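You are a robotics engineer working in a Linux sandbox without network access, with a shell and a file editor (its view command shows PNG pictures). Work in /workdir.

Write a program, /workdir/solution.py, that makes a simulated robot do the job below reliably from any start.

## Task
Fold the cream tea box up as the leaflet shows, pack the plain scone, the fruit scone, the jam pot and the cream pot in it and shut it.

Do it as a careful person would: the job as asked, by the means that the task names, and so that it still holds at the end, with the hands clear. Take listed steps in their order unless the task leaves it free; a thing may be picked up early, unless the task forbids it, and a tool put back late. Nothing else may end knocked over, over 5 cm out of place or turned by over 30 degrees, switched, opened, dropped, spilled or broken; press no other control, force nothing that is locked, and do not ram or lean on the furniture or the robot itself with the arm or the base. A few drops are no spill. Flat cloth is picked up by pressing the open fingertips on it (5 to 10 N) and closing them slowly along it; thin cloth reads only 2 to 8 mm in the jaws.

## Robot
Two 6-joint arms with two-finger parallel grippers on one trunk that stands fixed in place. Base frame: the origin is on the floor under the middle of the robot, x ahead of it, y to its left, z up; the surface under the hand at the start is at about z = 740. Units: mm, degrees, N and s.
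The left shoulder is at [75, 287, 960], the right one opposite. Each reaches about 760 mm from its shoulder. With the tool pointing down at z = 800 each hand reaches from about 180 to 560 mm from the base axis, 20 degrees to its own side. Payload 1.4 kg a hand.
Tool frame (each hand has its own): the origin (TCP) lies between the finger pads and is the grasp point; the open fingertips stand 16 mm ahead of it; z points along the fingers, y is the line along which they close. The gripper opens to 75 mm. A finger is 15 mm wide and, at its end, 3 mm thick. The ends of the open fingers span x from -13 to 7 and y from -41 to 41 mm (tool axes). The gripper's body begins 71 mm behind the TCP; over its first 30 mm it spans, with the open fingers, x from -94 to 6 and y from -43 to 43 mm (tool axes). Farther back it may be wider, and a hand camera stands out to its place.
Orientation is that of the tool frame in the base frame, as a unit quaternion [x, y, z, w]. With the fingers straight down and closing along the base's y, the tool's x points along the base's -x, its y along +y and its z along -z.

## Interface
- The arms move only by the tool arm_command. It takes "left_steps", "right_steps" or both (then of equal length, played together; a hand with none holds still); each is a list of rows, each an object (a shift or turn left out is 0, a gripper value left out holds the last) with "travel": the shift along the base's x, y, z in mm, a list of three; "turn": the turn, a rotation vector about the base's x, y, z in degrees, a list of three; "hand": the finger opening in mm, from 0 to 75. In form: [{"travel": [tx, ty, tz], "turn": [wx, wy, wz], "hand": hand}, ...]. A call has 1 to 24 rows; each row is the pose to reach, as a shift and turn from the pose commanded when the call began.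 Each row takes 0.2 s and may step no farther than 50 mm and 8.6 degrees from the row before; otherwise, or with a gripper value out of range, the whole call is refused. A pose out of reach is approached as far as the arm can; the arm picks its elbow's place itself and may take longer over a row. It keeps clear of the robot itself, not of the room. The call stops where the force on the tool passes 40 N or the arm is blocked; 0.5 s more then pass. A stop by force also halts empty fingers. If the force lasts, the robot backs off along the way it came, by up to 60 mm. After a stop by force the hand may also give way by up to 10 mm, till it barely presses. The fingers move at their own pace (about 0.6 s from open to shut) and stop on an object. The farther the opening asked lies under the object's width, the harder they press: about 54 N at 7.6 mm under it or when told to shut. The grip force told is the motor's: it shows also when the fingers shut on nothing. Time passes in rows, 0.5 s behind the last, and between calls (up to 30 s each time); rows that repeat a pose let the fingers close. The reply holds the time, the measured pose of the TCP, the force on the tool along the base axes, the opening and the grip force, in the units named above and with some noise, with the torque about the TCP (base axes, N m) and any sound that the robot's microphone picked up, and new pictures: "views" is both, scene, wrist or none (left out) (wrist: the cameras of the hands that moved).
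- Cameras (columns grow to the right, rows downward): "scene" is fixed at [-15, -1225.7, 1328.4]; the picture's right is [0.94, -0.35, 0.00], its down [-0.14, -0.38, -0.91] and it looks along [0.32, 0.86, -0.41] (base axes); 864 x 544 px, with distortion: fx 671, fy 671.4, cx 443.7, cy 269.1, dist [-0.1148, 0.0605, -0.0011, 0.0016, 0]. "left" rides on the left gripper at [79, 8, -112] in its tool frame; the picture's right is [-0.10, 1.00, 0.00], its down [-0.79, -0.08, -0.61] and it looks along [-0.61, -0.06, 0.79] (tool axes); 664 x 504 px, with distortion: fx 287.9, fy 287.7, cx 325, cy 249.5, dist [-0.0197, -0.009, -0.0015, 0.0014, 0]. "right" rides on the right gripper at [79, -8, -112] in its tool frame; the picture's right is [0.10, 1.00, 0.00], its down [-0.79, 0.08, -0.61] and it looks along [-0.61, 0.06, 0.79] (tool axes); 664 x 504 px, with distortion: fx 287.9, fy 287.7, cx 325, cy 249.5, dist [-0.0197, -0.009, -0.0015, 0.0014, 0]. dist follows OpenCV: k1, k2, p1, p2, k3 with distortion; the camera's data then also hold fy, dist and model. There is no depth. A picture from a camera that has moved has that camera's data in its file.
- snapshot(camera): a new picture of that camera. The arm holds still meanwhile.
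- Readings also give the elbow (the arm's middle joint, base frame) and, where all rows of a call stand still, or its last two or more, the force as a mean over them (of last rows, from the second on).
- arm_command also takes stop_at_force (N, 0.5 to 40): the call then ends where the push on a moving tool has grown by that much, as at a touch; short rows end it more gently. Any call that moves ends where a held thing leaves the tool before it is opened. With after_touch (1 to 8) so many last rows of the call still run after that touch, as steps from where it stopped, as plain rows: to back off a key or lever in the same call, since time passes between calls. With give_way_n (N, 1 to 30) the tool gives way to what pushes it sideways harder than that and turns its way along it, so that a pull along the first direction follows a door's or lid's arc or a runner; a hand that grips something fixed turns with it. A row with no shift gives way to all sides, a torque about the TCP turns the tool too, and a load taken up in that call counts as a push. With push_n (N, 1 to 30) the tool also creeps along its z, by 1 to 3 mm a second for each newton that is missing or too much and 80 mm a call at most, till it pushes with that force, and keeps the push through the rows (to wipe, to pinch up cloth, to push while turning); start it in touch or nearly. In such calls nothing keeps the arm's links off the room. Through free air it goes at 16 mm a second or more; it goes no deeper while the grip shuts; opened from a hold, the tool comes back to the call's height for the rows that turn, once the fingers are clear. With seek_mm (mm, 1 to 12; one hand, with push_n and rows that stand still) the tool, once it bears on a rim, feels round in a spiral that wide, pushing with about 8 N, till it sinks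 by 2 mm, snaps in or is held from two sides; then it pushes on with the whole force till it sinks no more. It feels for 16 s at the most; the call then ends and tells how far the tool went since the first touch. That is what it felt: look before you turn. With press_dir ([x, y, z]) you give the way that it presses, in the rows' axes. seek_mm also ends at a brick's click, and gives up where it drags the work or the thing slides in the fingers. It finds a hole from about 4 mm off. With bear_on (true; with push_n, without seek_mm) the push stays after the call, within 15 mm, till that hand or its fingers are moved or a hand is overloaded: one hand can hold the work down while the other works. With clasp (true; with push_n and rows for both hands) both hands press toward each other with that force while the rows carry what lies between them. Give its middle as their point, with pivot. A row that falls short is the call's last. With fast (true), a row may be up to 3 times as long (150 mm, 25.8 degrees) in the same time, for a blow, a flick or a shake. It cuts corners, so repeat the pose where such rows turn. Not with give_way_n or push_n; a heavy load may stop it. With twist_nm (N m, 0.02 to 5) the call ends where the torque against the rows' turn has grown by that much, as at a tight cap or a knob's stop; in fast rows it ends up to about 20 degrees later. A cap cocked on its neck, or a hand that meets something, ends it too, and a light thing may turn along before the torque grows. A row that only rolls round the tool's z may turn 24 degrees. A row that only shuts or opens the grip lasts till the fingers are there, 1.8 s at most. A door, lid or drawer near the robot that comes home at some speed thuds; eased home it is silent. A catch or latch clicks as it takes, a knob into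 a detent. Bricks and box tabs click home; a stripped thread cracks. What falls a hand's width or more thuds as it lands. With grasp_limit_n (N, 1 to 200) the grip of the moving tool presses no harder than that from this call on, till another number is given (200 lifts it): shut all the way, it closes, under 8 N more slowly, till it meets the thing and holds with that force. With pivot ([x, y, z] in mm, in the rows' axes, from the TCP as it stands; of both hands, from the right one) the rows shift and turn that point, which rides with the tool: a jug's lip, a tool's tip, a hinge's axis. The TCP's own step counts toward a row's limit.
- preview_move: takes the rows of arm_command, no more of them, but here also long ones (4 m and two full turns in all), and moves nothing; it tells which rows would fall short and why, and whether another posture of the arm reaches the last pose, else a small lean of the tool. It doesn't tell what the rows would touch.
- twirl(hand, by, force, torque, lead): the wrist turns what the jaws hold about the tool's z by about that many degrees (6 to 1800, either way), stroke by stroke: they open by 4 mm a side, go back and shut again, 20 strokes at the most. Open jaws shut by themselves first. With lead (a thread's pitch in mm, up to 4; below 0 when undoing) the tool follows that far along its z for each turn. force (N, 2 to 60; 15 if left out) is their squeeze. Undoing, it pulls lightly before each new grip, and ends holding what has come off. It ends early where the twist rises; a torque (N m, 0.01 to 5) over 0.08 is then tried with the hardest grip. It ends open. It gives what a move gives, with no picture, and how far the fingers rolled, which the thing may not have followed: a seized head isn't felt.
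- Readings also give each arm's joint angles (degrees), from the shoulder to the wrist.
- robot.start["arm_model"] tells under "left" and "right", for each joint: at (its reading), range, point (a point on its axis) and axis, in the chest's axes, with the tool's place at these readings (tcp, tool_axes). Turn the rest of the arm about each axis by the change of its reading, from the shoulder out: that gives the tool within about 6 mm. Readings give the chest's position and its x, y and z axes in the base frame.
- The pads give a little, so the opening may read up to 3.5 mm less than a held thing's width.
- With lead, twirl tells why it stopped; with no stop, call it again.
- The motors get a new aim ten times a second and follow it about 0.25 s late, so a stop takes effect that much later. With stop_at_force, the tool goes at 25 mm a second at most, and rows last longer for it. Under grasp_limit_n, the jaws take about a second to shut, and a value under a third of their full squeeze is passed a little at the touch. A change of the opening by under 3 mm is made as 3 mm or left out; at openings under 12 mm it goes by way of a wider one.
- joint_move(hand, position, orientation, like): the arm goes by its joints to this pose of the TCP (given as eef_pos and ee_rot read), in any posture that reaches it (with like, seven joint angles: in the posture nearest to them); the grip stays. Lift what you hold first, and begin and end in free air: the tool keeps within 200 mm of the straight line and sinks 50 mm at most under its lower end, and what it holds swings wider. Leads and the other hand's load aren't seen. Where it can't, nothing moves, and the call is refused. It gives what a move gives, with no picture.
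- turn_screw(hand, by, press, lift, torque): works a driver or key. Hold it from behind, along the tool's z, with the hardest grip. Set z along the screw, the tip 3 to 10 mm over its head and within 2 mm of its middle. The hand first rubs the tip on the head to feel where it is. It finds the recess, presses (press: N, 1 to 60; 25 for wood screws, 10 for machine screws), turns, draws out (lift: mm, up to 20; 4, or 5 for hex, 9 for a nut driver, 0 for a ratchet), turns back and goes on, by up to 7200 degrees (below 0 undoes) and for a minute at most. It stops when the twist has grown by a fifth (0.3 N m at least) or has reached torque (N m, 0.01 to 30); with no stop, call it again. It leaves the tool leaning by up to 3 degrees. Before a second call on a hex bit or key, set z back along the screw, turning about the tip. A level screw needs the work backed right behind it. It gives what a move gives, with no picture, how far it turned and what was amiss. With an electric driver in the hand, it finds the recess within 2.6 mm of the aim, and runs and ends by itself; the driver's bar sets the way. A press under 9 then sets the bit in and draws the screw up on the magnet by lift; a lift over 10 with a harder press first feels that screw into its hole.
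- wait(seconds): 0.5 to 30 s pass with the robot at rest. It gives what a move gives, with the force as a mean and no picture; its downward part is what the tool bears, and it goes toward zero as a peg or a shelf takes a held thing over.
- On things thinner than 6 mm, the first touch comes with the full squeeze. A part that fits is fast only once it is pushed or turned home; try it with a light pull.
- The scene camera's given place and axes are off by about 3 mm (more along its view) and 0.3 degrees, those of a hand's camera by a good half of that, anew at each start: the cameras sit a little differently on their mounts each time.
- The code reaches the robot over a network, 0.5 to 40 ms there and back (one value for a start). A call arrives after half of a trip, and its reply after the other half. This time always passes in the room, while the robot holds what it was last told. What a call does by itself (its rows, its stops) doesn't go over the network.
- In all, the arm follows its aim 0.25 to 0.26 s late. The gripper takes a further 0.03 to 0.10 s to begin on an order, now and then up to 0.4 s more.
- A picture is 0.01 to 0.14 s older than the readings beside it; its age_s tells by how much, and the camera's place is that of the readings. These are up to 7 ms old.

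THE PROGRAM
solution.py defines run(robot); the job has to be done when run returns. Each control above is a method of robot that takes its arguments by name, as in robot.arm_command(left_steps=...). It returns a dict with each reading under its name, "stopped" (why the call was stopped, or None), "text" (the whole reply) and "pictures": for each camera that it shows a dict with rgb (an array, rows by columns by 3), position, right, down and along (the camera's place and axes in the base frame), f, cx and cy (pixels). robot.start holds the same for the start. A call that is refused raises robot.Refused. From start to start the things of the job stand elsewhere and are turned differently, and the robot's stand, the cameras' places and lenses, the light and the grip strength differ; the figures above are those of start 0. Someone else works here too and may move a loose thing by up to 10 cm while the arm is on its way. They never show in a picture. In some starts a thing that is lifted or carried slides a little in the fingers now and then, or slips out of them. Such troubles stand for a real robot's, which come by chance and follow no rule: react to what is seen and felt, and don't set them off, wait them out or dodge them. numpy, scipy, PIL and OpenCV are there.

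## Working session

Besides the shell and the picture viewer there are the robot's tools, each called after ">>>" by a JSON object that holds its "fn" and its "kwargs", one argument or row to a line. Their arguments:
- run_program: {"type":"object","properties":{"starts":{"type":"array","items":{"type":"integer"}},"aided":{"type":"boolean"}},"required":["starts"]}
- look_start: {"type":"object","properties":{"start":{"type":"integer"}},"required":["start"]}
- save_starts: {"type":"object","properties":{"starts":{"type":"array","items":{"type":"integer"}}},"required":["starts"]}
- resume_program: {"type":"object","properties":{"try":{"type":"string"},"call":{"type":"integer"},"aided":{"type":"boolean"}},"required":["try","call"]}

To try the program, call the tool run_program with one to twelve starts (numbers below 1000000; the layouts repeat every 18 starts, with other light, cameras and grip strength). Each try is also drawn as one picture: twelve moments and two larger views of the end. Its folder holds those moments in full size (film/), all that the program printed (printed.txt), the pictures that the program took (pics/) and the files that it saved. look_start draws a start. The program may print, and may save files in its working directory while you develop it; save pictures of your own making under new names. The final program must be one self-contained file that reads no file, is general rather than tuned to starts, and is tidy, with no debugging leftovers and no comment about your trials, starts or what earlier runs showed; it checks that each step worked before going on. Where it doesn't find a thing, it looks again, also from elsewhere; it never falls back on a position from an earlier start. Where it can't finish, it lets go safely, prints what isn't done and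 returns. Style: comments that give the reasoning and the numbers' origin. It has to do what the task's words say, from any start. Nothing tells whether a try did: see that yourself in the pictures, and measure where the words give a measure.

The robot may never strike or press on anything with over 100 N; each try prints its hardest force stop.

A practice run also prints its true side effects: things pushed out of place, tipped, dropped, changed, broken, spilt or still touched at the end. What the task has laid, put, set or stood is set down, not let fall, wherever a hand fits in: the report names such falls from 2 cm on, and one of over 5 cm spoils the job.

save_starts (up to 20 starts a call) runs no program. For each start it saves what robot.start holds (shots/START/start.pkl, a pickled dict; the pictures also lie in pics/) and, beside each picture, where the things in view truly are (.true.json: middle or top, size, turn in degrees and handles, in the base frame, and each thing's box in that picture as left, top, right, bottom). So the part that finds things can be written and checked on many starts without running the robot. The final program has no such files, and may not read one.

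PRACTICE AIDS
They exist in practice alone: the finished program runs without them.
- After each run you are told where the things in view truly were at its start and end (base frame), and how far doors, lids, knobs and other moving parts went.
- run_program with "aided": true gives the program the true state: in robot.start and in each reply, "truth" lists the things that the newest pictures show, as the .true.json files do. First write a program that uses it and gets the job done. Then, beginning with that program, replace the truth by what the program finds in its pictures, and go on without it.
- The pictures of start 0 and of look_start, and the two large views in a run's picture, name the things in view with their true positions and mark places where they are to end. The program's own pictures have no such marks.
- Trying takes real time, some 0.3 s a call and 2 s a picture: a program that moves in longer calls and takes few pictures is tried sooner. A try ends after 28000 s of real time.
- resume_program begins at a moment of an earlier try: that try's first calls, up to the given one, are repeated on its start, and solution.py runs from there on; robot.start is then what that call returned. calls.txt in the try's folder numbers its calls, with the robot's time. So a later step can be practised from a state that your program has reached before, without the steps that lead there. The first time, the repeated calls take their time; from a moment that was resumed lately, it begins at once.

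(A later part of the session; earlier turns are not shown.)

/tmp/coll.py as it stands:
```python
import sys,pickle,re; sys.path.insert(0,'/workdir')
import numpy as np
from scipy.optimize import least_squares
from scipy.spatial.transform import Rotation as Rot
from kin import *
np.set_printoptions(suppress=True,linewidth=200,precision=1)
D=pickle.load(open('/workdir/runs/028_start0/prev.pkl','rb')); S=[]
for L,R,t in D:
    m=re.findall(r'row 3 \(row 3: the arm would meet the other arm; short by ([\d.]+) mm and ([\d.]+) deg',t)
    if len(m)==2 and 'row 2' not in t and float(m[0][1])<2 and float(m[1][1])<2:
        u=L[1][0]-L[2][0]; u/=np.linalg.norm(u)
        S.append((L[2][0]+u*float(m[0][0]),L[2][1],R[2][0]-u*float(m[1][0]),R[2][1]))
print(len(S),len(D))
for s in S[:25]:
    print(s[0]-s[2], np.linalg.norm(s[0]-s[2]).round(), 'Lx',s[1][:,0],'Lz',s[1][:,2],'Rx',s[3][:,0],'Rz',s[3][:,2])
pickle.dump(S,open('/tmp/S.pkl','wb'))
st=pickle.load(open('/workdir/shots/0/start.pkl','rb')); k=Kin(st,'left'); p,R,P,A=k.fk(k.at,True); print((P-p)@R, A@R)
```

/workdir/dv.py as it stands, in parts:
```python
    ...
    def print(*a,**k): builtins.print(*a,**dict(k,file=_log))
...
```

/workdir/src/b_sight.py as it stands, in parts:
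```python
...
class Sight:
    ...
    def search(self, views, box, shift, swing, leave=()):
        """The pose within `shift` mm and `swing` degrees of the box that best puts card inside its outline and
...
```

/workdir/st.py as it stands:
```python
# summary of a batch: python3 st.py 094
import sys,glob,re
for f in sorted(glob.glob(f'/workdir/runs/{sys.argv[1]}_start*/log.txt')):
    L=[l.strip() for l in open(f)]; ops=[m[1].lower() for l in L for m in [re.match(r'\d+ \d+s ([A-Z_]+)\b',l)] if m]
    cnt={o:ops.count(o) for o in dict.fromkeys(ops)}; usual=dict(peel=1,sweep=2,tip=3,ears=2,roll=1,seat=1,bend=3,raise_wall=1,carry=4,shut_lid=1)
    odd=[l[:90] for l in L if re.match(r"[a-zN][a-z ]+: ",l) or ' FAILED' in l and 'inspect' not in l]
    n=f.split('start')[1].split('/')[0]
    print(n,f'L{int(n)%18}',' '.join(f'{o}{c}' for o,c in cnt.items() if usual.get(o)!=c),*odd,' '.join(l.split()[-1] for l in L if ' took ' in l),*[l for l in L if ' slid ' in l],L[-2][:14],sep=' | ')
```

>>> {"fn": "run_program", "kwargs": {
  "starts": [280,281,282,283,284,285,286,287,288],
  "aided": true
}}

```text
start 280: the program ran to its end; ended at 864 s after 479 calls; force stops 0; side effects: none; picture: runs/141_start280/film.png
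truly, at the start (base frame, mm): cream tea box middle [447.0, 31.0, 741.0], turned 159.0 degrees; plain scone middle [517.0, 343.0, 760.0], turned 10.0 degrees; cream tea box inside top [446.0, 30.0, 743.0], turned 159.0 degrees; fruit scone middle [428.0, 327.0, 760.0], turned 50.0 degrees; jam pot middle [393.0, -477.0, 760.0], turned -13.0 degrees; cream pot middle [413.0, -389.0, 759.0], turned -13.0 degrees; cream tea box right front ear middle [390.0, 175.0, 741.0], turned to -0.0 degrees (shut 90.0, open 0.0); cream tea box right side middle [348.0, 70.0, 741.0], turned to 0.0 degrees (shut 90.0, open 0.0); cream tea box front wall middle [487.0, 134.0, 741.0], turned to -0.0 degrees (shut 90.0, open 0.0); cream tea box right lid wing middle [277.0, -138.0, 741.0], turned to 0.0 degrees (shut 90.0, open 0.0); cream tea box wall top middle [496.0, 157.0, 741.0], turned to 0.0 degrees (shut 90.0, open 0.0); cream tea box inner wall middle [505.0, 180.0, 741.0], turned to 0.0 degrees (shut 90.0, open 0.0); cream tea box lid middle [368.0, -170.0, 741.0], turned to 0.0 degrees (shut 90.0, open 0.0); cream tea box right back ear middle [308.0, -33.0, 741.0], turned to 0.0 degrees (shut 90.0, open 0.0); cream tea box back wall middle [406.0, -72.0, 741.0], turned to -0.0 degrees (shut 90.0, open 0.0); cream tea box lid flap middle [331.0, -264.0, 741.0], turned to 0.0 degrees (shut 90.0, open 0.0)
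truly, at the end (base frame, mm): cream tea box inside top [386.0, 46.0, 743.0], turned 175.0 degrees; cream tea box wall top middle [394.0, 133.0, 785.0], turned to 88.6 degrees (shut 90.0, open 0.0); cream tea box right side middle [303.0, 55.0, 763.0], turned to 89.6 degrees (shut 90.0, open 0.0); cream tea box right lid wing middle [307.0, 50.0, 765.0], turned to 90.0 degrees (shut 90.0, open 0.0); cream tea box lid middle [386.0, 40.0, 781.0], turned to 95.0 degrees (shut 90.0, open 0.0); cream tea box right back ear middle [319.0, -33.0, 763.0], turned to 89.3 degrees (shut 90.0, open 0.0); cream tea box inner wall middle [394.0, 129.0, 764.0], turned to 90.4 degrees (shut 90.0, open 0.0); cream tea box front wall middle [395.0, 136.0, 763.0], turned to 89.3 degrees (shut 90.0, open 0.0); cream tea box lid flap middle [393.0, 125.0, 761.0], turned to 84.5 degrees (shut 90.0, open 0.0); cream tea box back wall middle [378.0, -42.0, 763.0], turned to 87.2 degrees (shut 90.0, open 0.0); cream tea box left side middle [470.0, 40.0, 763.0], turned to 89.6 degrees (shut 90.0, open 0.0); scone tray middle [472.0, 335.0, 745.0], turned 100.0 degrees; preserves tray middle [403.0, -433.0, 745.0], turned -13.0 degrees; box leaflet middle [700.0, 15.0, 873.0], turned -91.0 degrees
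truly, parts that move: cream tea box right front ear turns from 90 (shut) to 0 (open) degrees: -0 at the start, -29.8 to 142.9 on the way, 89.5 at the end; cream tea box right side turns from 90 (shut) to 0 (open) degrees: 0 at the start, 0 to 147 on the way, 89.6 at the end; cream tea box front wall turns from 90 (shut) to 0 (open) degrees: -0 at the start, -0.1 to 89.9 on the way, 89.3 at the end; cream tea box right lid wing turns from 90 (shut) to 0 (open) degrees: 0 at the start, 0 to 151.5 on the way, 90 at the end; cream tea box wall top turns from 90 (shut) to 0 (open) degrees: 0 at the start, 0 to 97.5 on the way, 88.6 at the end; cream tea box inner wall turns from 90 (shut) to 0 (open) degrees: 0 at the start, 0 to 107.5 on the way, 90.4 at the end; cream tea box lid turns from 90 (shut) to 0 (open) degrees: 0 at the start, -1.2 to 95 on the way, 95 at the end; cream tea box right back ear turns from 90 (shut) to 0 (open) degrees: 0 at the start, -29.8 to 147.6 on the way, 89.3 at the end
done

start 281: the program ran to its end; ended at 902 s after 507 calls; force stops 0; side effects: none; picture: runs/141_start281/film.png
truly, at the start (base frame, mm): cream tea box middle [479.0, 52.0, 741.0], turned 150.0 degrees; plain scone middle [481.0, 409.0, 760.0], turned -23.0 degrees; cream tea box inside top [478.0, 51.0, 743.0], turned 150.0 degrees; fruit scone middle [398.0, 444.0, 760.0], turned 17.0 degrees; jam pot middle [559.0, -417.0, 760.0], turned -17.0 degrees; cream pot middle [585.0, -331.0, 759.0], turned -17.0 degrees; cream tea box right side middle [388.0, 105.0, 741.0], turned to 0.0 degrees (shut 90.0, open 0.0); cream tea box right back ear middle [333.0, 10.0, 741.0], turned to 0.0 degrees (shut 90.0, open 0.0); cream tea box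 right front ear middle [445.0, 203.0, 741.0], turned to -0.0 degrees (shut 90.0, open 0.0); cream tea box back wall middle [423.0, -44.0, 741.0], turned to -0.0 degrees (shut 90.0, open 0.0); preserves tray middle [572.0, -374.0, 745.0], turned -17.0 degrees; cream tea box right lid wing middle [286.0, -88.0, 741.0], turned to 0.0 degrees (shut 90.0, open 0.0); cream tea box front wall middle [535.0, 148.0, 741.0], turned to -0.0 degrees (shut 90.0, open 0.0); cream tea box wall top middle [548.0, 169.0, 741.0], turned to 0.0 degrees (shut 90.0, open 0.0); cream tea box lid flap middle [319.0, -222.0, 741.0], turned to 0.0 degrees (shut 90.0, open 0.0); cream tea box inner wall middle [560.0, 190.0, 741.0], turned to 0.0 degrees (shut 90.0, open 0.0)
truly, at the end (base frame, mm): cream tea box inside top [386.0, 42.0, 743.0], turned 176.0 degrees; cream tea box lid middle [385.0, 37.0, 781.0], turned to 95.0 degrees (shut 90.0, open 0.0); cream tea box right lid wing middle [306.0, 45.0, 765.0], turned to 89.6 degrees (shut 90.0, open 0.0); cream tea box right side middle [302.0, 51.0, 763.0], turned to 89.7 degrees (shut 90.0, open 0.0); cream tea box wall top middle [393.0, 130.0, 785.0], turned to 89.1 degrees (shut 90.0, open 0.0); cream tea box inner wall middle [392.0, 126.0, 763.0], turned to 90.0 degrees (shut 90.0, open 0.0); cream tea box lid flap middle [392.0, 122.0, 761.0], turned to 84.5 degrees (shut 90.0, open 0.0); cream tea box front wall middle [393.0, 133.0, 763.0], turned to 89.3 degrees (shut 90.0, open 0.0); cream tea box right back ear middle [320.0, -37.0, 763.0], turned to 89.3 degrees (shut 90.0, open 0.0); cream tea box back wall middle [379.0, -46.0, 763.0], turned to 87.2 degrees (shut 90.0, open 0.0); cream tea box left lid wing middle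 [465.0, 33.0, 765.0], turned to 89.7 degrees (shut 90.0, open 0.0); cream tea box left side middle [470.0, 38.0, 763.0], turned to 89.6 degrees (shut 90.0, open 0.0); preserves tray middle [572.0, -374.0, 745.0], turned -17.0 degrees; scone tray middle [440.0, 427.0, 745.0], turned 67.0 degrees; box leaflet middle [768.0, 114.0, 873.0], turned -80.0 degrees
truly, parts that move: cream tea box right side turns from 90 (shut) to 0 (open) degrees: 0 at the start, -3.2 to 146.6 on the way, 89.7 at the end; cream tea box right back ear turns from 90 (shut) to 0 (open) degrees: 0 at the start, -27.9 to 148.5 on the way, 89.3 at the end; cream tea box right front ear turns from 90 (shut) to 0 (open) degrees: -0 at the start, -27.9 to 139.3 on the way, 89.5 at the end; cream tea box back wall turns from 90 (shut) to 0 (open) degrees: -0 at the start, -0.2 to 90.8 on the way, 87.2 at the end; cream tea box right lid wing turns from 90 (shut) to 0 (open) degrees: 0 at the start, 0 to 151.1 on the way, 89.6 at the end; cream tea box front wall turns from 90 (shut) to 0 (open) degrees: -0 at the start, -0.1 to 90 on the way, 89.3 at the end; cream tea box wall top turns from 90 (shut) to 0 (open) degrees: 0 at the start, 0 to 97.5 on the way, 89.1 at the end; cream tea box lid flap turns from 90 (shut) to 0 (open) degrees: 0 at the start, -3.9 to 122.1 on the way, 84.5 at the end
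done

start 282: the program ran to its end; ended at 905 s after 505 calls; force stops 0; side effects: none; picture: runs/141_start282/film.png
truly, at the start (base frame, mm): cream tea box middle [419.0, -43.0, 741.0], turned -178.0 degrees; plain scone middle [363.0, 320.0, 760.0], turned 107.0 degrees; cream tea box inside top [419.0, -44.0, 743.0], turned -178.0 degrees; fruit scone middle [390.0, 234.0, 760.0], turned 147.0 degrees; jam pot middle [436.0, -469.0, 760.0], turned -161.0 degrees; cream pot middle [466.0, -554.0, 759.0], turned -161.0 degrees; cream tea box right front ear middle [310.0, 67.0, 741.0], turned to -0.0 degrees (shut 90.0, open 0.0); cream tea box right side middle [314.0, -46.0, 741.0], turned to 0.0 degrees (shut 90.0, open 0.0); cream tea box right lid wing middle [331.0, -265.0, 741.0], turned to 0.0 degrees (shut 90.0, open 0.0); cream tea box right back ear middle [318.0, -156.0, 741.0], turned to 0.0 degrees (shut 90.0, open 0.0); cream tea box front wall middle [416.0, 68.0, 741.0], turned to -0.0 degrees (shut 90.0, open 0.0); cream tea box wall top middle [415.0, 93.0, 741.0], turned to 0.0 degrees (shut 90.0, open 0.0); cream tea box inner wall middle [414.0, 117.0, 741.0], turned to 0.0 degrees (shut 90.0, open 0.0); cream tea box lid middle [427.0, -259.0, 741.0], turned to 0.0 degrees (shut 90.0, open 0.0); cream tea box back wall middle [423.0, -153.0, 741.0], turned to -0.0 degrees (shut 90.0, open 0.0); cream tea box lid flap middle [430.0, -360.0, 741.0], turned to 0.0 degrees (shut 90.0, open 0.0)
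truly, at the end (base frame, mm): cream tea box inside top [381.0, 37.0, 743.0], turned 175.0 degrees; cream tea box lid middle [380.0, 32.0, 781.0], turned to 95.0 degrees (shut 90.0, open 0.0); cream tea box right lid wing middle [301.0, 40.0, 765.0], turned to 90.0 degrees (shut 90.0, open 0.0); cream tea box right side middle [297.0, 46.0, 763.0], turned to 89.8 degrees (shut 90.0, open 0.0); cream tea box wall top middle [388.0, 125.0, 785.0], turned to 89.4 degrees (shut 90.0, open 0.0); cream tea box inner wall middle [387.0, 121.0, 763.0], turned to 89.7 degrees (shut 90.0, open 0.0); cream tea box lid flap middle [387.0, 116.0, 761.0], turned to 84.5 degrees (shut 90.0, open 0.0); cream tea box front wall middle [388.0, 128.0, 763.0], turned to 89.3 degrees (shut 90.0, open 0.0); cream tea box right back ear middle [315.0, -42.0, 763.0], turned to 89.3 degrees (shut 90.0, open 0.0); cream tea box back wall middle [374.0, -51.0, 763.0], turned to 87.2 degrees (shut 90.0, open 0.0); cream tea box left lid wing middle [460.0, 28.0, 765.0], turned to 90.8 degrees (shut 90.0, open 0.0); cream tea box left side middle [465.0, 32.0, 763.0], turned to 89.6 degrees (shut 90.0, open 0.0); scone tray middle [377.0, 277.0, 745.0], turned -163.0 degrees; box leaflet middle [664.0, -117.0, 873.0], turned -86.0 degrees; preserves tray middle [451.0, -512.0, 745.0], turned -161.0 degrees
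truly, parts that move: cream tea box right front ear turns from 90 (shut) to 0 (open) degrees: -0 at the start, -36.2 to 142 on the way, 89.5 at the end; cream tea box right side turns from 90 (shut) to 0 (open) degrees: 0 at the start, 0 to 148.4 on the way, 89.8 at the end; cream tea box right lid wing turns from 90 (shut) to 0 (open) degrees: 0 at the start, 0 to 151.5 on the way, 90 at the end; cream tea box right back ear turns from 90 (shut) to 0 (open) degrees: 0 at the start, -36.1 to 148.6 on the way, 89.3 at the end; cream tea box front wall turns from 90 (shut) to 0 (open) degrees: -0 at the start, -0.1 to 90 on the way, 89.3 at the end; cream tea box wall top turns from 90 (shut) to 0 (open) degrees: 0 at the start, -0.2 to 97.5 on the way, 89.4 at the end; cream tea box inner wall turns from 90 (shut) to 0 (open) degrees: 0 at the start, 0 to 110.6 on the way, 89.7 at the end; cream tea box lid turns from 90 (shut) to 0 (open) degrees: 0 at the start, -1.5 to 95.1 on the way, 95 at the end
done

start 283: the program ran to its end; ended at 845 s after 479 calls; force stops 0; side effects: none; picture: runs/141_start283/film.png
truly, at the start (base frame, mm): cream tea box middle [374.0, 17.0, 741.0], turned 174.0 degrees; plain scone middle [545.0, 281.0, 760.0], turned -9.0 degrees; cream tea box inside top [374.0, 15.0, 743.0], turned 174.0 degrees; fruit scone middle [456.0, 295.0, 760.0], turned 31.0 degrees; jam pot middle [455.0, -515.0, 760.0], turned 11.0 degrees; cream pot middle [438.0, -426.0, 759.0], turned 11.0 degrees; cream tea box lid middle [350.0, -198.0, 741.0], turned to 0.0 degrees (shut 90.0, open 0.0); cream tea box right front ear middle [281.0, 141.0, 741.0], turned to -0.0 degrees (shut 90.0, open 0.0); cream tea box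 front wall middle [386.0, 127.0, 741.0], turned to -0.0 degrees (shut 90.0, open 0.0); cream tea box lid flap middle [339.0, -298.0, 741.0], turned to 0.0 degrees (shut 90.0, open 0.0); cream tea box right lid wing middle [254.0, -190.0, 741.0], turned to 0.0 degrees (shut 90.0, open 0.0); cream tea box wall top middle [389.0, 152.0, 741.0], turned to -0.0 degrees (shut 90.0, open 0.0); cream tea box right side middle [269.0, 29.0, 741.0], turned to 0.0 degrees (shut 90.0, open 0.0); cream tea box inner wall middle [391.0, 176.0, 741.0], turned to 0.0 degrees (shut 90.0, open 0.0); cream tea box left lid wing middle [445.0, -211.0, 741.0], turned to 0.0 degrees (shut 90.0, open 0.0); cream tea box back wall middle [362.0, -93.0, 741.0], turned to -0.0 degrees (shut 90.0, open 0.0)
truly, at the end (base frame, mm): cream tea box inside top [384.0, 41.0, 743.0], turned 174.0 degrees; cream tea box lid middle [384.0, 36.0, 781.0], turned to 94.5 degrees (shut 90.0, open 0.0); cream tea box right lid wing middle [305.0, 47.0, 765.0], turned to 90.2 degrees (shut 90.0, open 0.0); cream tea box right side middle [301.0, 52.0, 763.0], turned to 89.6 degrees (shut 90.0, open 0.0); cream tea box wall top middle [394.0, 129.0, 785.0], turned to 89.4 degrees (shut 90.0, open 0.0); cream tea box right front ear middle [337.0, 134.0, 763.0], turned to 89.5 degrees (shut 90.0, open 0.0); cream tea box inner wall middle [393.0, 125.0, 763.0], turned to 89.7 degrees (shut 90.0, open 0.0); cream tea box lid flap middle [393.0, 121.0, 761.0], turned to 85.2 degrees (shut 90.0, open 0.0); cream tea box front wall middle [394.0, 132.0, 763.0], turned to 89.3 degrees (shut 90.0, open 0.0); cream tea box right back ear middle [316.0, -36.0, 763.0], turned to 89.4 degrees (shut 90.0, open 0.0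); cream tea box back wall middle [375.0, -46.0, 763.0], turned to 87.7 degrees (shut 90.0, open 0.0); cream tea box left lid wing middle [463.0, 30.0, 765.0], turned to 90.7 degrees (shut 90.0, open 0.0); cream tea box left side middle [468.0, 34.0, 763.0], turned to 89.7 degrees (shut 90.0, open 0.0); scone tray middle [501.0, 288.0, 745.0], turned 81.0 degrees; preserves tray middle [447.0, -471.0, 745.0], turned 11.0 degrees; box leaflet middle [690.0, -36.0, 873.0], turned -89.0 degrees
truly, parts that move: cream tea box lid turns from 90 (shut) to 0 (open) degrees: 0 at the start, -2.2 to 94.5 on the way, 94.5 at the end; cream tea box right front ear turns from 90 (shut) to 0 (open) degrees: -0 at the start, -28.6 to 142.5 on the way, 89.5 at the end; cream tea box front wall turns from 90 (shut) to 0 (open) degrees: -0 at the start, -0.1 to 90.1 on the way, 89.3 at the end; cream tea box lid flap turns from 90 (shut) to 0 (open) degrees: 0 at the start, -6.1 to 124.3 on the way, 85.2 at the end; cream tea box right lid wing turns from 90 (shut) to 0 (open) degrees: 0 at the start, 0 to 151.5 on the way, 90.2 at the end; cream tea box wall top turns from 90 (shut) to 0 (open) degrees: -0 at the start, -0.3 to 97.5 on the way, 89.4 at the end; cream tea box right side turns from 90 (shut) to 0 (open) degrees: 0 at the start, 0 to 146.7 on the way, 89.6 at the end; cream tea box inner wall turns from 90 (shut) to 0 (open) degrees: 0 at the start, 0 to 110.4 on the way, 89.7 at the end
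done

start 284: the program ran to its end; ended at 899 s after 499 calls; force stops 0; side effects: none; picture: runs/141_start284/film.png
truly, at the start (base frame, mm): cream tea box middle [387.0, 86.0, 741.0], turned 155.0 degrees; plain scone middle [335.0, 439.0, 760.0], turned -108.0 degrees; cream tea box inside top [386.0, 84.0, 743.0], turned 155.0 degrees; fruit scone middle [363.0, 524.0, 760.0], turned -68.0 degrees; jam pot middle [491.0, -341.0, 760.0], turned 63.0 degrees; cream pot middle [411.0, -299.0, 759.0], turned 63.0 degrees; cream tea box right front ear middle [339.0, 232.0, 741.0], turned to -0.0 degrees (shut 90.0, open 0.0); cream tea box lid middle [296.0, -111.0, 741.0], turned to 0.0 degrees (shut 90.0, open 0.0); cream tea box left lid wing middle [381.0, -154.0, 741.0], turned to 0.0 degrees (shut 90.0, open 0.0); cream tea box back wall middle [340.0, -15.0, 741.0], turned to -0.0 degrees (shut 90.0, open 0.0); cream tea box right side middle [291.0, 130.0, 741.0], turned to 0.0 degrees (shut 90.0, open 0.0); cream tea box left back ear middle [436.0, -59.0, 741.0], turned to 0.0 degrees (shut 90.0, open 0.0); cream tea box right lid wing middle [207.0, -73.0, 741.0], turned to 0.0 degrees (shut 90.0, open 0.0); cream tea box front wall middle [434.0, 186.0, 741.0], turned to -0.0 degrees (shut 90.0, open 0.0); cream tea box lid flap middle [253.0, -202.0, 741.0], turned to 0.0 degrees (shut 90.0, open 0.0); cream tea box wall top middle [444.0, 209.0, 741.0], turned to 0.0 degrees (shut 90.0, open 0.0)
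truly, at the end (base frame, mm): cream tea box inside top [386.0, 56.0, 743.0], turned 175.0 degrees; cream tea box wall top middle [394.0, 143.0, 785.0], turned to 89.0 degrees (shut 90.0, open 0.0); cream tea box right side middle [303.0, 65.0, 763.0], turned to 89.6 degrees (shut 90.0, open 0.0); cream tea box right lid wing middle [307.0, 60.0, 765.0], turned to 89.7 degrees (shut 90.0, open 0.0); cream tea box lid middle [386.0, 51.0, 781.0], turned to 95.0 degrees (shut 90.0, open 0.0); cream tea box inner wall middle [394.0, 139.0, 763.0], turned to 90.0 degrees (shut 90.0, open 0.0); cream tea box front wall middle [395.0, 147.0, 763.0], turned to 89.3 degrees (shut 90.0, open 0.0); cream tea box lid flap middle [394.0, 135.0, 761.0], turned to 84.6 degrees (shut 90.0, open 0.0); cream tea box right back ear middle [319.0, -23.0, 763.0], turned to 89.4 degrees (shut 90.0, open 0.0); cream tea box back wall middle [378.0, -32.0, 763.0], turned to 87.2 degrees (shut 90.0, open 0.0); cream tea box left side middle [470.0, 50.0, 763.0], turned to 89.6 degrees (shut 90.0, open 0.0); preserves tray middle [460.0, -320.0, 745.0], turned 58.0 degrees; box leaflet middle [668.0, 120.0, 873.0], turned -99.0 degrees; scone tray middle [349.0, 481.0, 745.0], turned -18.0 degrees
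truly, parts that move: cream tea box right front ear turns from 90 (shut) to 0 (open) degrees: -0 at the start, -28.3 to 142.3 on the way, 89.5 at the end; cream tea box lid turns from 90 (shut) to 0 (open) degrees: 0 at the start, -1.6 to 95.1 on the way, 95 at the end; cream tea box left lid wing turns from 90 (shut) to 0 (open) degrees: 0 at the start, 0 to 152.1 on the way, 90.6 at the end; cream tea box back wall turns from 90 (shut) to 0 (open) degrees: -0 at the start, -0.1 to 90.7 on the way, 87.2 at the end; cream tea box right side turns from 90 (shut) to 0 (open) degrees: 0 at the start, -0.1 to 146.7 on the way, 89.6 at the end; cream tea box left back ear turns from 90 (shut) to 0 (open) degrees: 0 at the start, -34.8 to 159.5 on the way, 89.4 at the end; cream tea box right lid wing turns from 90 (shut) to 0 (open) degrees: 0 at the start, 0 to 150.9 on the way, 89.7 at the end; cream tea box front wall turns from 90 (shut) to 0 (open) degrees: -0 at the start, -0.1 to 90.1 on the way, 89.3 at the end
done

start 285: the program ran to its end; ended at 862 s after 475 calls; force stops 0; side effects: none; picture: runs/141_start285/film.png
truly, at the start (base frame, mm): cream tea box middle [349.0, 75.0, 741.0], turned -160.0 degrees; plain scone middle [282.0, 422.0, 760.0], turned 167.0 degrees; cream tea box inside top [350.0, 74.0, 743.0], turned -160.0 degrees; fruit scone middle [370.0, 402.0, 760.0], turned -153.0 degrees; jam pot middle [317.0, -351.0, 760.0], turned -123.0 degrees; cream pot middle [392.0, -400.0, 759.0], turned -123.0 degrees; cream tea box left front ear middle [411.0, 217.0, 741.0], turned to -0.0 degrees (shut 90.0, open 0.0); cream tea box wall top middle [304.0, 203.0, 741.0], turned to 0.0 degrees (shut 90.0,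 open 0.0); cream tea box inner wall middle [296.0, 226.0, 741.0], turned to 0.0 degrees (shut 90.0, open 0.0); cream tea box front wall middle [312.0, 180.0, 741.0], turned to -0.0 degrees (shut 90.0, open 0.0); cream tea box left side middle [449.0, 111.0, 741.0], turned to 0.0 degrees (shut 90.0, open 0.0); cream tea box right back ear middle [287.0, -64.0, 741.0], turned to 0.0 degrees (shut 90.0, open 0.0); cream tea box right front ear middle [212.0, 146.0, 741.0], turned to -0.0 degrees (shut 90.0, open 0.0); scone tray middle [326.0, 412.0, 745.0], turned -103.0 degrees; cream tea box right lid wing middle [333.0, -163.0, 741.0], turned to 0.0 degrees (shut 90.0, open 0.0); cream tea box right side middle [250.0, 40.0, 741.0], turned to 0.0 degrees (shut 90.0, open 0.0)
truly, at the end (base frame, mm): cream tea box inside top [387.0, 47.0, 743.0], turned 174.0 degrees; cream tea box right side middle [303.0, 57.0, 763.0], turned to 89.5 degrees (shut 90.0, open 0.0); cream tea box right lid wing middle [308.0, 52.0, 765.0], turned to 90.2 degrees (shut 90.0, open 0.0); cream tea box wall top middle [396.0, 134.0, 785.0], turned to 88.6 degrees (shut 90.0, open 0.0); cream tea box lid middle [387.0, 42.0, 781.0], turned to 94.7 degrees (shut 90.0, open 0.0); cream tea box right back ear middle [319.0, -31.0, 763.0], turned to 89.4 degrees (shut 90.0, open 0.0); cream tea box inner wall middle [395.0, 130.0, 764.0], turned to 90.4 degrees (shut 90.0, open 0.0); cream tea box front wall middle [396.0, 137.0, 763.0], turned to 89.3 degrees (shut 90.0, open 0.0); cream tea box lid flap middle [395.0, 126.0, 761.0], turned to 84.9 degrees (shut 90.0, open 0.0); cream tea box back wall middle [378.0, -41.0, 763.0], turned to 87.5 degrees (shut 90.0, open 0.0); cream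 tea box left side middle [471.0, 40.0, 763.0], turned to 89.7 degrees (shut 90.0, open 0.0); preserves tray middle [354.0, -376.0, 745.0], turned -123.0 degrees; scone tray middle [326.0, 412.0, 745.0], turned -103.0 degrees; box leaflet middle [674.0, 31.0, 873.0], turned -89.0 degrees
truly, parts that move: cream tea box left front ear turns from 90 (shut) to 0 (open) degrees: -0 at the start, -26.5 to 144 on the way, 89.5 at the end; cream tea box wall top turns from 90 (shut) to 0 (open) degrees: 0 at the start, 0 to 97.4 on the way, 88.6 at the end; cream tea box inner wall turns from 90 (shut) to 0 (open) degrees: 0 at the start, 0 to 108.2 on the way, 90.4 at the end; cream tea box front wall turns from 90 (shut) to 0 (open) degrees: -0 at the start, -0.1 to 90 on the way, 89.3 at the end; cream tea box left side turns from 90 (shut) to 0 (open) degrees: 0 at the start, 0 to 145.6 on the way, 89.7 at the end; cream tea box right back ear turns from 90 (shut) to 0 (open) degrees: 0 at the start, -27.9 to 147.4 on the way, 89.4 at the end; cream tea box right front ear turns from 90 (shut) to 0 (open) degrees: -0 at the start, -27.9 to 142.9 on the way, 89.5 at the end; cream tea box right lid wing turns from 90 (shut) to 0 (open) degrees: 0 at the start, 0 to 151.4 on the way, 90.2 at the end
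done

start 286: the program ran to its end; ended at 910 s after 523 calls; force stops 0; side effects: none; picture: runs/141_start286/film.png
truly, at the start (base frame, mm): cream tea box middle [460.0, 31.0, 741.0], turned -175.0 degrees; plain scone middle [413.0, 387.0, 760.0], turned 106.0 degrees; cream tea box inside top [460.0, 30.0, 743.0], turned -175.0 degrees; fruit scone middle [438.0, 301.0, 760.0], turned 146.0 degrees; jam pot middle [548.0, -452.0, 760.0], turned 62.0 degrees; cream pot middle [469.0, -410.0, 759.0], turned 62.0 degrees; cream tea box right front ear middle [345.0, 134.0, 741.0], turned to -0.0 degrees (shut 90.0, open 0.0); cream tea box right side middle [355.0, 22.0, 741.0], turned to 0.0 degrees (shut 90.0, open 0.0); cream tea box right back ear middle [365.0, -88.0, 741.0], turned to 0.0 degrees (shut 90.0, open 0.0); cream tea box front wall middle [450.0, 142.0, 741.0], turned to -0.0 degrees (shut 90.0, open 0.0); cream tea box wall top middle [448.0, 166.0, 741.0], turned to -0.0 degrees (shut 90.0, open 0.0); cream tea box right lid wing middle [385.0, -196.0, 741.0], turned to 0.0 degrees (shut 90.0, open 0.0); cream tea box inner wall middle [445.0, 191.0, 741.0], turned to 0.0 degrees (shut 90.0, open 0.0); cream tea box back wall middle [470.0, -79.0, 741.0], turned to -0.0 degrees (shut 90.0, open 0.0); cream tea box lid middle [480.0, -184.0, 741.0], turned to 0.0 degrees (shut 90.0, open 0.0); scone tray middle [425.0, 344.0, 745.0], turned -164.0 degrees
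truly, at the end (base frame, mm): cream tea box inside top [388.0, 43.0, 743.0], turned 175.0 degrees; cream tea box lid middle [387.0, 38.0, 781.0], turned to 95.0 degrees (shut 90.0, open 0.0); cream tea box right lid wing middle [308.0, 47.0, 765.0], turned to 90.0 degrees (shut 90.0, open 0.0); cream tea box right side middle [304.0, 52.0, 763.0], turned to 89.6 degrees (shut 90.0, open 0.0); cream tea box wall top middle [395.0, 131.0, 785.0], turned to 88.8 degrees (shut 90.0, open 0.0); cream tea box inner wall middle [395.0, 127.0, 763.0], turned to 90.2 degrees (shut 90.0, open 0.0); cream tea box lid flap middle [394.0, 122.0, 761.0], turned to 84.5 degrees (shut 90.0, open 0.0); cream tea box front wall middle [395.0, 134.0, 763.0], turned to 89.3 degrees (shut 90.0, open 0.0); cream tea box right back ear middle [321.0, -36.0, 763.0], turned to 89.3 degrees (shut 90.0, open 0.0); cream tea box back wall middle [381.0, -45.0, 763.0], turned to 87.2 degrees (shut 90.0, open 0.0); cream tea box left lid wing middle [467.0, 34.0, 765.0], turned to 90.2 degrees (shut 90.0, open 0.0); cream tea box left side middle [472.0, 38.0, 763.0], turned to 89.6 degrees (shut 90.0, open 0.0); scone tray middle [425.0, 344.0, 745.0], turned -164.0 degrees; preserves tray middle [508.0, -431.0, 745.0], turned 62.0 degrees; box leaflet middle [740.0, 47.0, 873.0], turned -105.0 degrees
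truly, parts that move: cream tea box right front ear turns from 90 (shut) to 0 (open) degrees: -0 at the start, -32.9 to 141.3 on the way, 89.5 at the end; cream tea box right side turns from 90 (shut) to 0 (open) degrees: 0 at the start, -3.9 to 147.7 on the way, 89.6 at the end; cream tea box right back ear turns from 90 (shut) to 0 (open) degrees: 0 at the start, -32.9 to 149.2 on the way, 89.3 at the end; cream tea box front wall turns from 90 (shut) to 0 (open) degrees: -0 at the start, -0.1 to 90.6 on the way, 89.3 at the end; cream tea box wall top turns from 90 (shut) to 0 (open) degrees: -0 at the start, -0.1 to 97.6 on the way, 88.8 at the end; cream tea box right lid wing turns from 90 (shut) to 0 (open) degrees: 0 at the start, 0 to 151.6 on the way, 90 at the end; cream tea box inner wall turns from 90 (shut) to 0 (open) degrees: 0 at the start, 0 to 110 on the way, 90.2 at the end; cream tea box back wall turns from 90 (shut) to 0 (open) degrees: -0 at the start, -1.6 to 90.8 on the way, 87.2 at the end
done

start 287: the program ran to its end; ended at 879 s after 488 calls; force stops 0; side effects: none; picture: runs/141_start287/film.png
truly, at the start (base frame, mm): cream tea box middle [371.0, 101.0, 741.0], turned -174.0 degrees; plain scone middle [483.0, 448.0, 760.0], turned 44.0 degrees; cream tea box inside top [371.0, 99.0, 743.0], turned -174.0 degrees; fruit scone middle [419.0, 386.0, 760.0], turned 84.0 degrees; jam pot middle [398.0, -328.0, 760.0], turned 144.0 degrees; cream pot middle [344.0, -401.0, 759.0], turned 144.0 degrees; cream tea box right back ear middle [276.0, -19.0, 741.0], turned to 0.0 degrees (shut 90.0, open 0.0); cream tea box right lid wing middle [296.0, -127.0, 741.0], turned to 0.0 degrees (shut 90.0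, open 0.0); cream tea box back wall middle [381.0, -10.0, 741.0], turned to -0.0 degrees (shut 90.0, open 0.0); cream tea box right front ear middle [255.0, 203.0, 741.0], turned to -0.0 degrees (shut 90.0, open 0.0); cream tea box right side middle [266.0, 90.0, 741.0], turned to 0.0 degrees (shut 90.0, open 0.0); cream tea box front wall middle [360.0, 211.0, 741.0], turned to -0.0 degrees (shut 90.0, open 0.0); cream tea box lid middle [392.0, -115.0, 741.0], turned to 0.0 degrees (shut 90.0, open 0.0); cream tea box wall top middle [358.0, 236.0, 741.0], turned to 0.0 degrees (shut 90.0, open 0.0); cream tea box inner wall middle [355.0, 260.0, 741.0], turned to 0.0 degrees (shut 90.0, open 0.0); cream tea box lid flap middle [401.0, -215.0, 741.0], turned to 0.0 degrees (shut 90.0, open 0.0)
truly, at the end (base frame, mm): cream tea box inside top [385.0, 46.0, 743.0], turned 175.0 degrees; cream tea box wall top middle [393.0, 133.0, 785.0], turned to 89.1 degrees (shut 90.0, open 0.0); cream tea box right side middle [302.0, 55.0, 763.0], turned to 89.6 degrees (shut 90.0, open 0.0); cream tea box right lid wing middle [306.0, 49.0, 765.0], turned to 90.2 degrees (shut 90.0, open 0.0); cream tea box lid middle [385.0, 40.0, 781.0], turned to 95.0 degrees (shut 90.0, open 0.0); cream tea box right back ear middle [318.0, -33.0, 763.0], turned to 89.3 degrees (shut 90.0, open 0.0); cream tea box inner wall middle [393.0, 129.0, 763.0], turned to 90.0 degrees (shut 90.0, open 0.0); cream tea box front wall middle [393.0, 136.0, 763.0], turned to 89.3 degrees (shut 90.0, open 0.0); cream tea box lid flap middle [392.0, 125.0, 761.0], turned to 84.6 degrees (shut 90.0, open 0.0); cream tea box back wall middle [378.0, -43.0, 763.0], turned to 87.2 degrees (shut 90.0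, open 0.0); cream tea box left side middle [469.0, 40.0, 763.0], turned to 89.6 degrees (shut 90.0, open 0.0); preserves tray middle [371.0, -364.0, 745.0], turned 144.0 degrees; box leaflet middle [642.0, 36.0, 873.0], turned -92.0 degrees; scone tray middle [451.0, 417.0, 745.0], turned 134.0 degrees
truly, parts that move: cream tea box right back ear turns from 90 (shut) to 0 (open) degrees: 0 at the start, -30.5 to 147.3 on the way, 89.3 at the end; cream tea box right lid wing turns from 90 (shut) to 0 (open) degrees: 0 at the start, 0 to 151.8 on the way, 90.2 at the end; cream tea box back wall turns from 90 (shut) to 0 (open) degrees: -0 at the start, -0 to 90.8 on the way, 87.2 at the end; cream tea box right front ear turns from 90 (shut) to 0 (open) degrees: -0 at the start, -30.5 to 142 on the way, 89.5 at the end; cream tea box right side turns from 90 (shut) to 0 (open) degrees: 0 at the start, -0.1 to 147.1 on the way, 89.6 at the end; cream tea box front wall turns from 90 (shut) to 0 (open) degrees: -0 at the start, -0.1 to 90 on the way, 89.3 at the end; cream tea box lid turns from 90 (shut) to 0 (open) degrees: 0 at the start, -1.7 to 95 on the way, 95 at the end; cream tea box wall top turns from 90 (shut) to 0 (open) degrees: 0 at the start, 0 to 96.9 on the way, 89.1 at the end
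done

start 288: the program ran to its end; ended at 862 s after 477 calls; force stops 0; side effects: none; picture: runs/141_start288/film.png
truly, at the start (base frame, mm): cream tea box middle [443.0, 8.0, 741.0], turned 176.0 degrees; plain scone middle [447.0, 347.0, 760.0], turned 157.0 degrees; cream tea box inside top [442.0, 6.0, 743.0], turned 176.0 degrees; fruit scone middle [530.0, 312.0, 760.0], turned -163.0 degrees; jam pot middle [465.0, -460.0, 760.0], turned 110.0 degrees; cream pot middle [380.0, -490.0, 759.0], turned 110.0 degrees; cream tea box right front ear middle [344.0, 127.0, 741.0], turned to -0.0 degrees (shut 90.0, open 0.0); cream tea box right side middle [337.0, 15.0, 741.0], turned to 0.0 degrees (shut 90.0, open 0.0); preserves tray middle [422.0, -475.0, 745.0], turned 110.0 degrees; cream tea box front wall middle [450.0, 118.0, 741.0], turned to -0.0 degrees (shut 90.0, open 0.0); cream tea box wall top middle [451.0, 143.0, 741.0], turned to 0.0 degrees (shut 90.0, open 0.0); cream tea box inner wall middle [453.0, 168.0, 741.0], turned to 0.0 degrees (shut 90.0, open 0.0); cream tea box right back ear middle [330.0, -95.0, 741.0], turned to 0.0 degrees (shut 90.0, open 0.0); cream tea box left front ear middle [555.0, 114.0, 741.0], turned to -0.0 degrees (shut 90.0, open 0.0); cream tea box back wall middle [436.0, -103.0, 741.0], turned to -0.0 degrees (shut 90.0, open 0.0); cream tea box lid flap middle [423.0, -309.0, 741.0], turned to 0.0 degrees (shut 90.0, open 0.0)
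truly, at the end (base frame, mm): cream tea box inside top [385.0, 43.0, 743.0], turned 175.0 degrees; cream tea box lid middle [385.0, 38.0, 781.0], turned to 95.0 degrees (shut 90.0, open 0.0); cream tea box right lid wing middle [306.0, 46.0, 765.0], turned to 89.9 degrees (shut 90.0, open 0.0); cream tea box right side middle [301.0, 52.0, 763.0], turned to 89.6 degrees (shut 90.0, open 0.0); cream tea box wall top middle [392.0, 131.0, 785.0], turned to 89.3 degrees (shut 90.0, open 0.0); cream tea box inner wall middle [392.0, 127.0, 763.0], turned to 89.7 degrees (shut 90.0, open 0.0); cream tea box lid flap middle [391.0, 122.0, 761.0], turned to 84.5 degrees (shut 90.0, open 0.0); cream tea box front wall middle [392.0, 134.0, 763.0], turned to 89.3 degrees (shut 90.0, open 0.0); cream tea box right back ear middle [319.0, -36.0, 763.0], turned to 89.3 degrees (shut 90.0, open 0.0); cream tea box back wall middle [378.0, -45.0, 763.0], turned to 87.2 degrees (shut 90.0, open 0.0); cream tea box left lid wing middle [464.0, 34.0, 765.0], turned to 90.4 degrees (shut 90.0, open 0.0); cream tea box left side middle [469.0, 38.0, 763.0], turned to 89.6 degrees (shut 90.0, open 0.0); scone tray middle [488.0, 329.0, 745.0], turned -113.0 degrees; preserves tray middle [422.0, -475.0, 745.0], turned 110.0 degrees; box leaflet middle [702.0, -88.0, 873.0], turned -92.0 degrees
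truly, parts that move: cream tea box right front ear turns from 90 (shut) to 0 (open) degrees: -0 at the start, -34.4 to 139 on the way, 89.5 at the end; cream tea box right side turns from 90 (shut) to 0 (open) degrees: 0 at the start, -0.1 to 148 on the way, 89.6 at the end; cream tea box front wall turns from 90 (shut) to 0 (open) degrees: -0 at the start, -0.1 to 90.2 on the way, 89.3 at the end; cream tea box wall top turns from 90 (shut) to 0 (open) degrees: 0 at the start, -0.2 to 97.5 on the way, 89.3 at the end; cream tea box inner wall turns from 90 (shut) to 0 (open) degrees: 0 at the start, 0 to 110.3 on the way, 89.7 at the end; cream tea box right back ear turns from 90 (shut) to 0 (open) degrees: 0 at the start, -34.4 to 149 on the way, 89.3 at the end; cream tea box left front ear turns from 90 (shut) to 0 (open) degrees: -0 at the start, -28 to 144.9 on the way, 89.5 at the end; cream tea box back wall turns from 90 (shut) to 0 (open) degrees: -0 at the start, -1.6 to 90.8 on the way, 87.2 at the end
done
```

```bash
cd /workdir; python3 st.py 141; time python3 au.py 140 141
```

```text
280 | L10 | slide2 nudge1 haul1 | 43.3 44.6 38.9 47.0 | 412    slid 5 true 4 w 38.9 38.9 | The box is fol
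281 | L11 | slide2 haul3 nudge1 | 44.6 43.6 38.9 46.9 | The box is fol
282 | L12 | peel2 slide2 nudge1 haul1 | 44.5 44.5 38.9 47.0 | 442    slid 9 true 11 w 38.7 38.9 | 445    slid 8 true 11 w 38.7 38.9 | The box is fol
283 | L13 | slide1 haul2 nudge1 | 44.4 44.4 38.9 46.7 | The box is fol
284 | L14 | slide1 nudge1 haul2 | 42.2 44.4 38.8 46.8 | The box is fol
285 | L15 | slide1 nudge1 haul1 | 44.5 43.5 38.4 47.1 | The box is fol
286 | L16 | slide1 haul3 nudge1 seat2 | 43.5 42.6 38.8 46.9 | The box is fol
287 | L17 | slide1 nudge1 haul2 | 43.3 44.4 38.5 46.6 | The box is fol
288 | L0 | slide2 nudge1 haul1 | 44.5 43.4 38.2 46.6 | The box is fol
== joint
  survey:62<take_stock* n=10 med=9.1 2.6r4[0]@285/1 5.8l4[0]@287/1 8.1r4[0]@275/1
  raise_wall:521<fold_back* n=10 med=7.7 4.1r4[3]@275/238 5.3r4[2]@288/248 5.3r4[2]@282/286
  bend:561<fold_wings n=10 med=15.2 5.2r6[8]@282/329 9.6r6[8]@287/306 11.3r6[8]@281/334
  bend:563<fold_wings n=10 med=15.2 5.2r6[0]@282/332 9.6r6[0]@287/309 11.3r6[0]@281/337
  inspect:117<fold_back* n=10 med=9.7 5.5r4[0]@275/250 7.9r4[0]@283/262 8.3r4[0]@282/298
  raise_wall:529<fold_back n=10 med=9.8 5.5r4[0]@275/248 7.8r4[0]@283/260 8.2r4[0]@282/296
== stretch
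== apart
  rise:140<let_go n=10 med=-8 -13[0]@284/206 -12[0]@281/231 -12[0]@286/236
  let_go:262<seat n=10 med=-8 -12[1]@287/188 -12[1]@281/230 -12[1]@286/235
  let_go:262<clinch n=10 med=2 -10[1]@286/223 -4[1]@287/176 -3[0]@284/193
  hold:256<seat n=10 med=-3 -9[0]@280/197 -6[0]@287/186 -6[0]@275/189
  inspect:117<fold_front* n=10 med=-1 -8[0]@284/208 -5[0]@281/233 -4[0]@288/204
  seat:498<seat* n=10 med=2 -8[2]@284/200 -6[2]@281/225 -5[2]@288/196
  inspect:117<fold_side* n=10 med=1 -5[1]@281/76 -4[0]@275/99 -2[1]@284/46
  seat:498<roll* n=1 med=-3 -3[2]@286/230
  ears:406<fold_ears n=10 med=19 2[9]@284/222 5[9]@287/215 9[9]@281/247
  hold:258<seat n=10 med=8 3[0]@280/198 4[0]@287/187 6[0]@275/190
  let_go:262<sweep n=10 med=17 7[1]@284/59 7[1]@287/59 11[1]@286/61
== trunk
real	0m34.452s
user	0m56.143s
sys	0m0.317s
```

```bash
cd /workdir && python3 - <<'E'
import glob,re,collections
C=collections.defaultdict(list); N=0
for f in sorted(glob.glob('runs/12[5-7]_start*/log.txt')+glob.glob('runs/136_start*/log.txt')+glob.glob('runs/14[01]_start*/log.txt')):
    cur='survey'; N+=1; run=0; s=f.split('start')[1][:3]
    L=[l.strip() for l in open(f)]
    for i,l in enumerate(L):
        m=re.match(r'\d+ \d+s ([A-Z_]+)\b ?(\w*)',l)
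        if m: cur=m[1].lower()+(' '+m[2] if m[2].isalpha() else '')
        if l.startswith('!') and 'click' not in l and 'stops so far' not in l:
            why='other' if 'other arm' in l else 'joint'+re.search(r'joint (\d)',l)[1] if 'at its end' in l else 'trunk' if 'trunk' in l or 'body' in l else 'posture' if 'posture' in l else re.sub(r'^! \d+ ','',l)[:70]
            kind='pv' if 'preview' in l else 'MOVE'
            nxt=next((x for x in L[i+1:] if not x.startswith(('!','held'))),''); nx=re.match(r'\d+ \d+s +(\w+)',nxt)
            C[(cur,kind,why,nx and nx[1])].append(s)
print(N)
for k,v in sorted(C.items(),key=lambda kv:-len(kv[1])): print(k,len(v),'in',len(set(v)),'max',max(collections.Counter(v).values()),sorted(set(v))[-3:])
E
python3 lg.py 141_start286 215 245; python3 lg.py 141_start282 0 75
```

```text
37
('roll', 'MOVE', "arm_command ['stopped in row 1 (left hand): the held thing left the to", 'inspect') 9 in 9 max 1 ['259', '261', '275']
('roll', 'MOVE', "arm_command ['stopped in row 7 (left hand): the held thing left the to", 'inspect') 7 in 7 max 1 ['266', '284', '286']
('roll', 'MOVE', "arm_command ['stopped in row 3 (left hand): the held thing left the to", 'inspect') 5 in 5 max 1 ['256', '275', '288']
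('haul', 'pv', 'joint4', 'inspect') 4 in 1 max 4 ['244']
('carry jam', 'pv', 'joint4', 'inspect') 4 in 1 max 4 ['244']
('carry cream', 'pv', 'joint4', 'inspect') 4 in 1 max 4 ['244']
('roll', 'MOVE', "arm_command ['stopped in row 2 (left hand): the held thing left the to", 'inspect') 3 in 3 max 1 ['250', '252', '265']
('roll', 'MOVE', "arm_command ['stopped in row 4 (left hand): the held thing left the to", 'inspect') 2 in 2 max 1 ['251', '259']
('carry jam', 'MOVE', 'joint4', 'inspect') 2 in 2 max 1 ['257', '259']
('carry cream', 'MOVE', "arm_command ['heard: thud', 'stopped in row 5 (right hand): the held t", None) 1 in 1 max 1 ['244']
('carry cream', 'MOVE', 'joint4', 'inspect') 1 in 1 max 1 ['244']
('carry cream', 'MOVE', 'joint4', None) 1 in 1 max 1 ['244']
('carry jam', 'MOVE', "arm_command ['stopped in row 6 (right hand): the held thing left the t", None) 1 in 1 max 1 ['244']
('ears right', 'MOVE', "arm_command ['the right forearm leant on something, up to 4 N']", 'inspect') 1 in 1 max 1 ['259']
229 i [93 93] (381,46) 0.0 RFE=85/90 LFE=78/90 FW=91/90 WT=55/77 IW=55/101 | 229 SEAT | 233 a [88 56] (381,45) -0.1 RFE=85/90 LFE=85/90 WT=52/77 IW=55/101 | ! 234 ['heard: click, click'] | 241 i [95 95] (381,45) 0.0 LFE=84/90 RBE=-15/-15 WT=82/89 IW=99/90 | 241 SEAT | 245 a [88 75] (381,45) -0.1 LFE=85/90 WT=81/89 IW=99/90
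12 survey (434,-39) 2.3 edge 222 [-1.8 -1.6 2.3] [-1.9 -0 -0.5] | 12 PEEL | 12 SLIDE [401 -28] | 23 i [81 91] (405,-31) -0.4 | floor 2.8 | held | held | 49 i [82 89] (406,-32) -0.3 | 49 PEEL | floor 0.6 | held LS=27 BW=8 | held RS=6 LS=47 BW=13 | 75 i [85 90] (406,-31) -1.3 LS=17/18 | 75 SWEEP left 1 146 | 75 SLIDE [392 -22]
```

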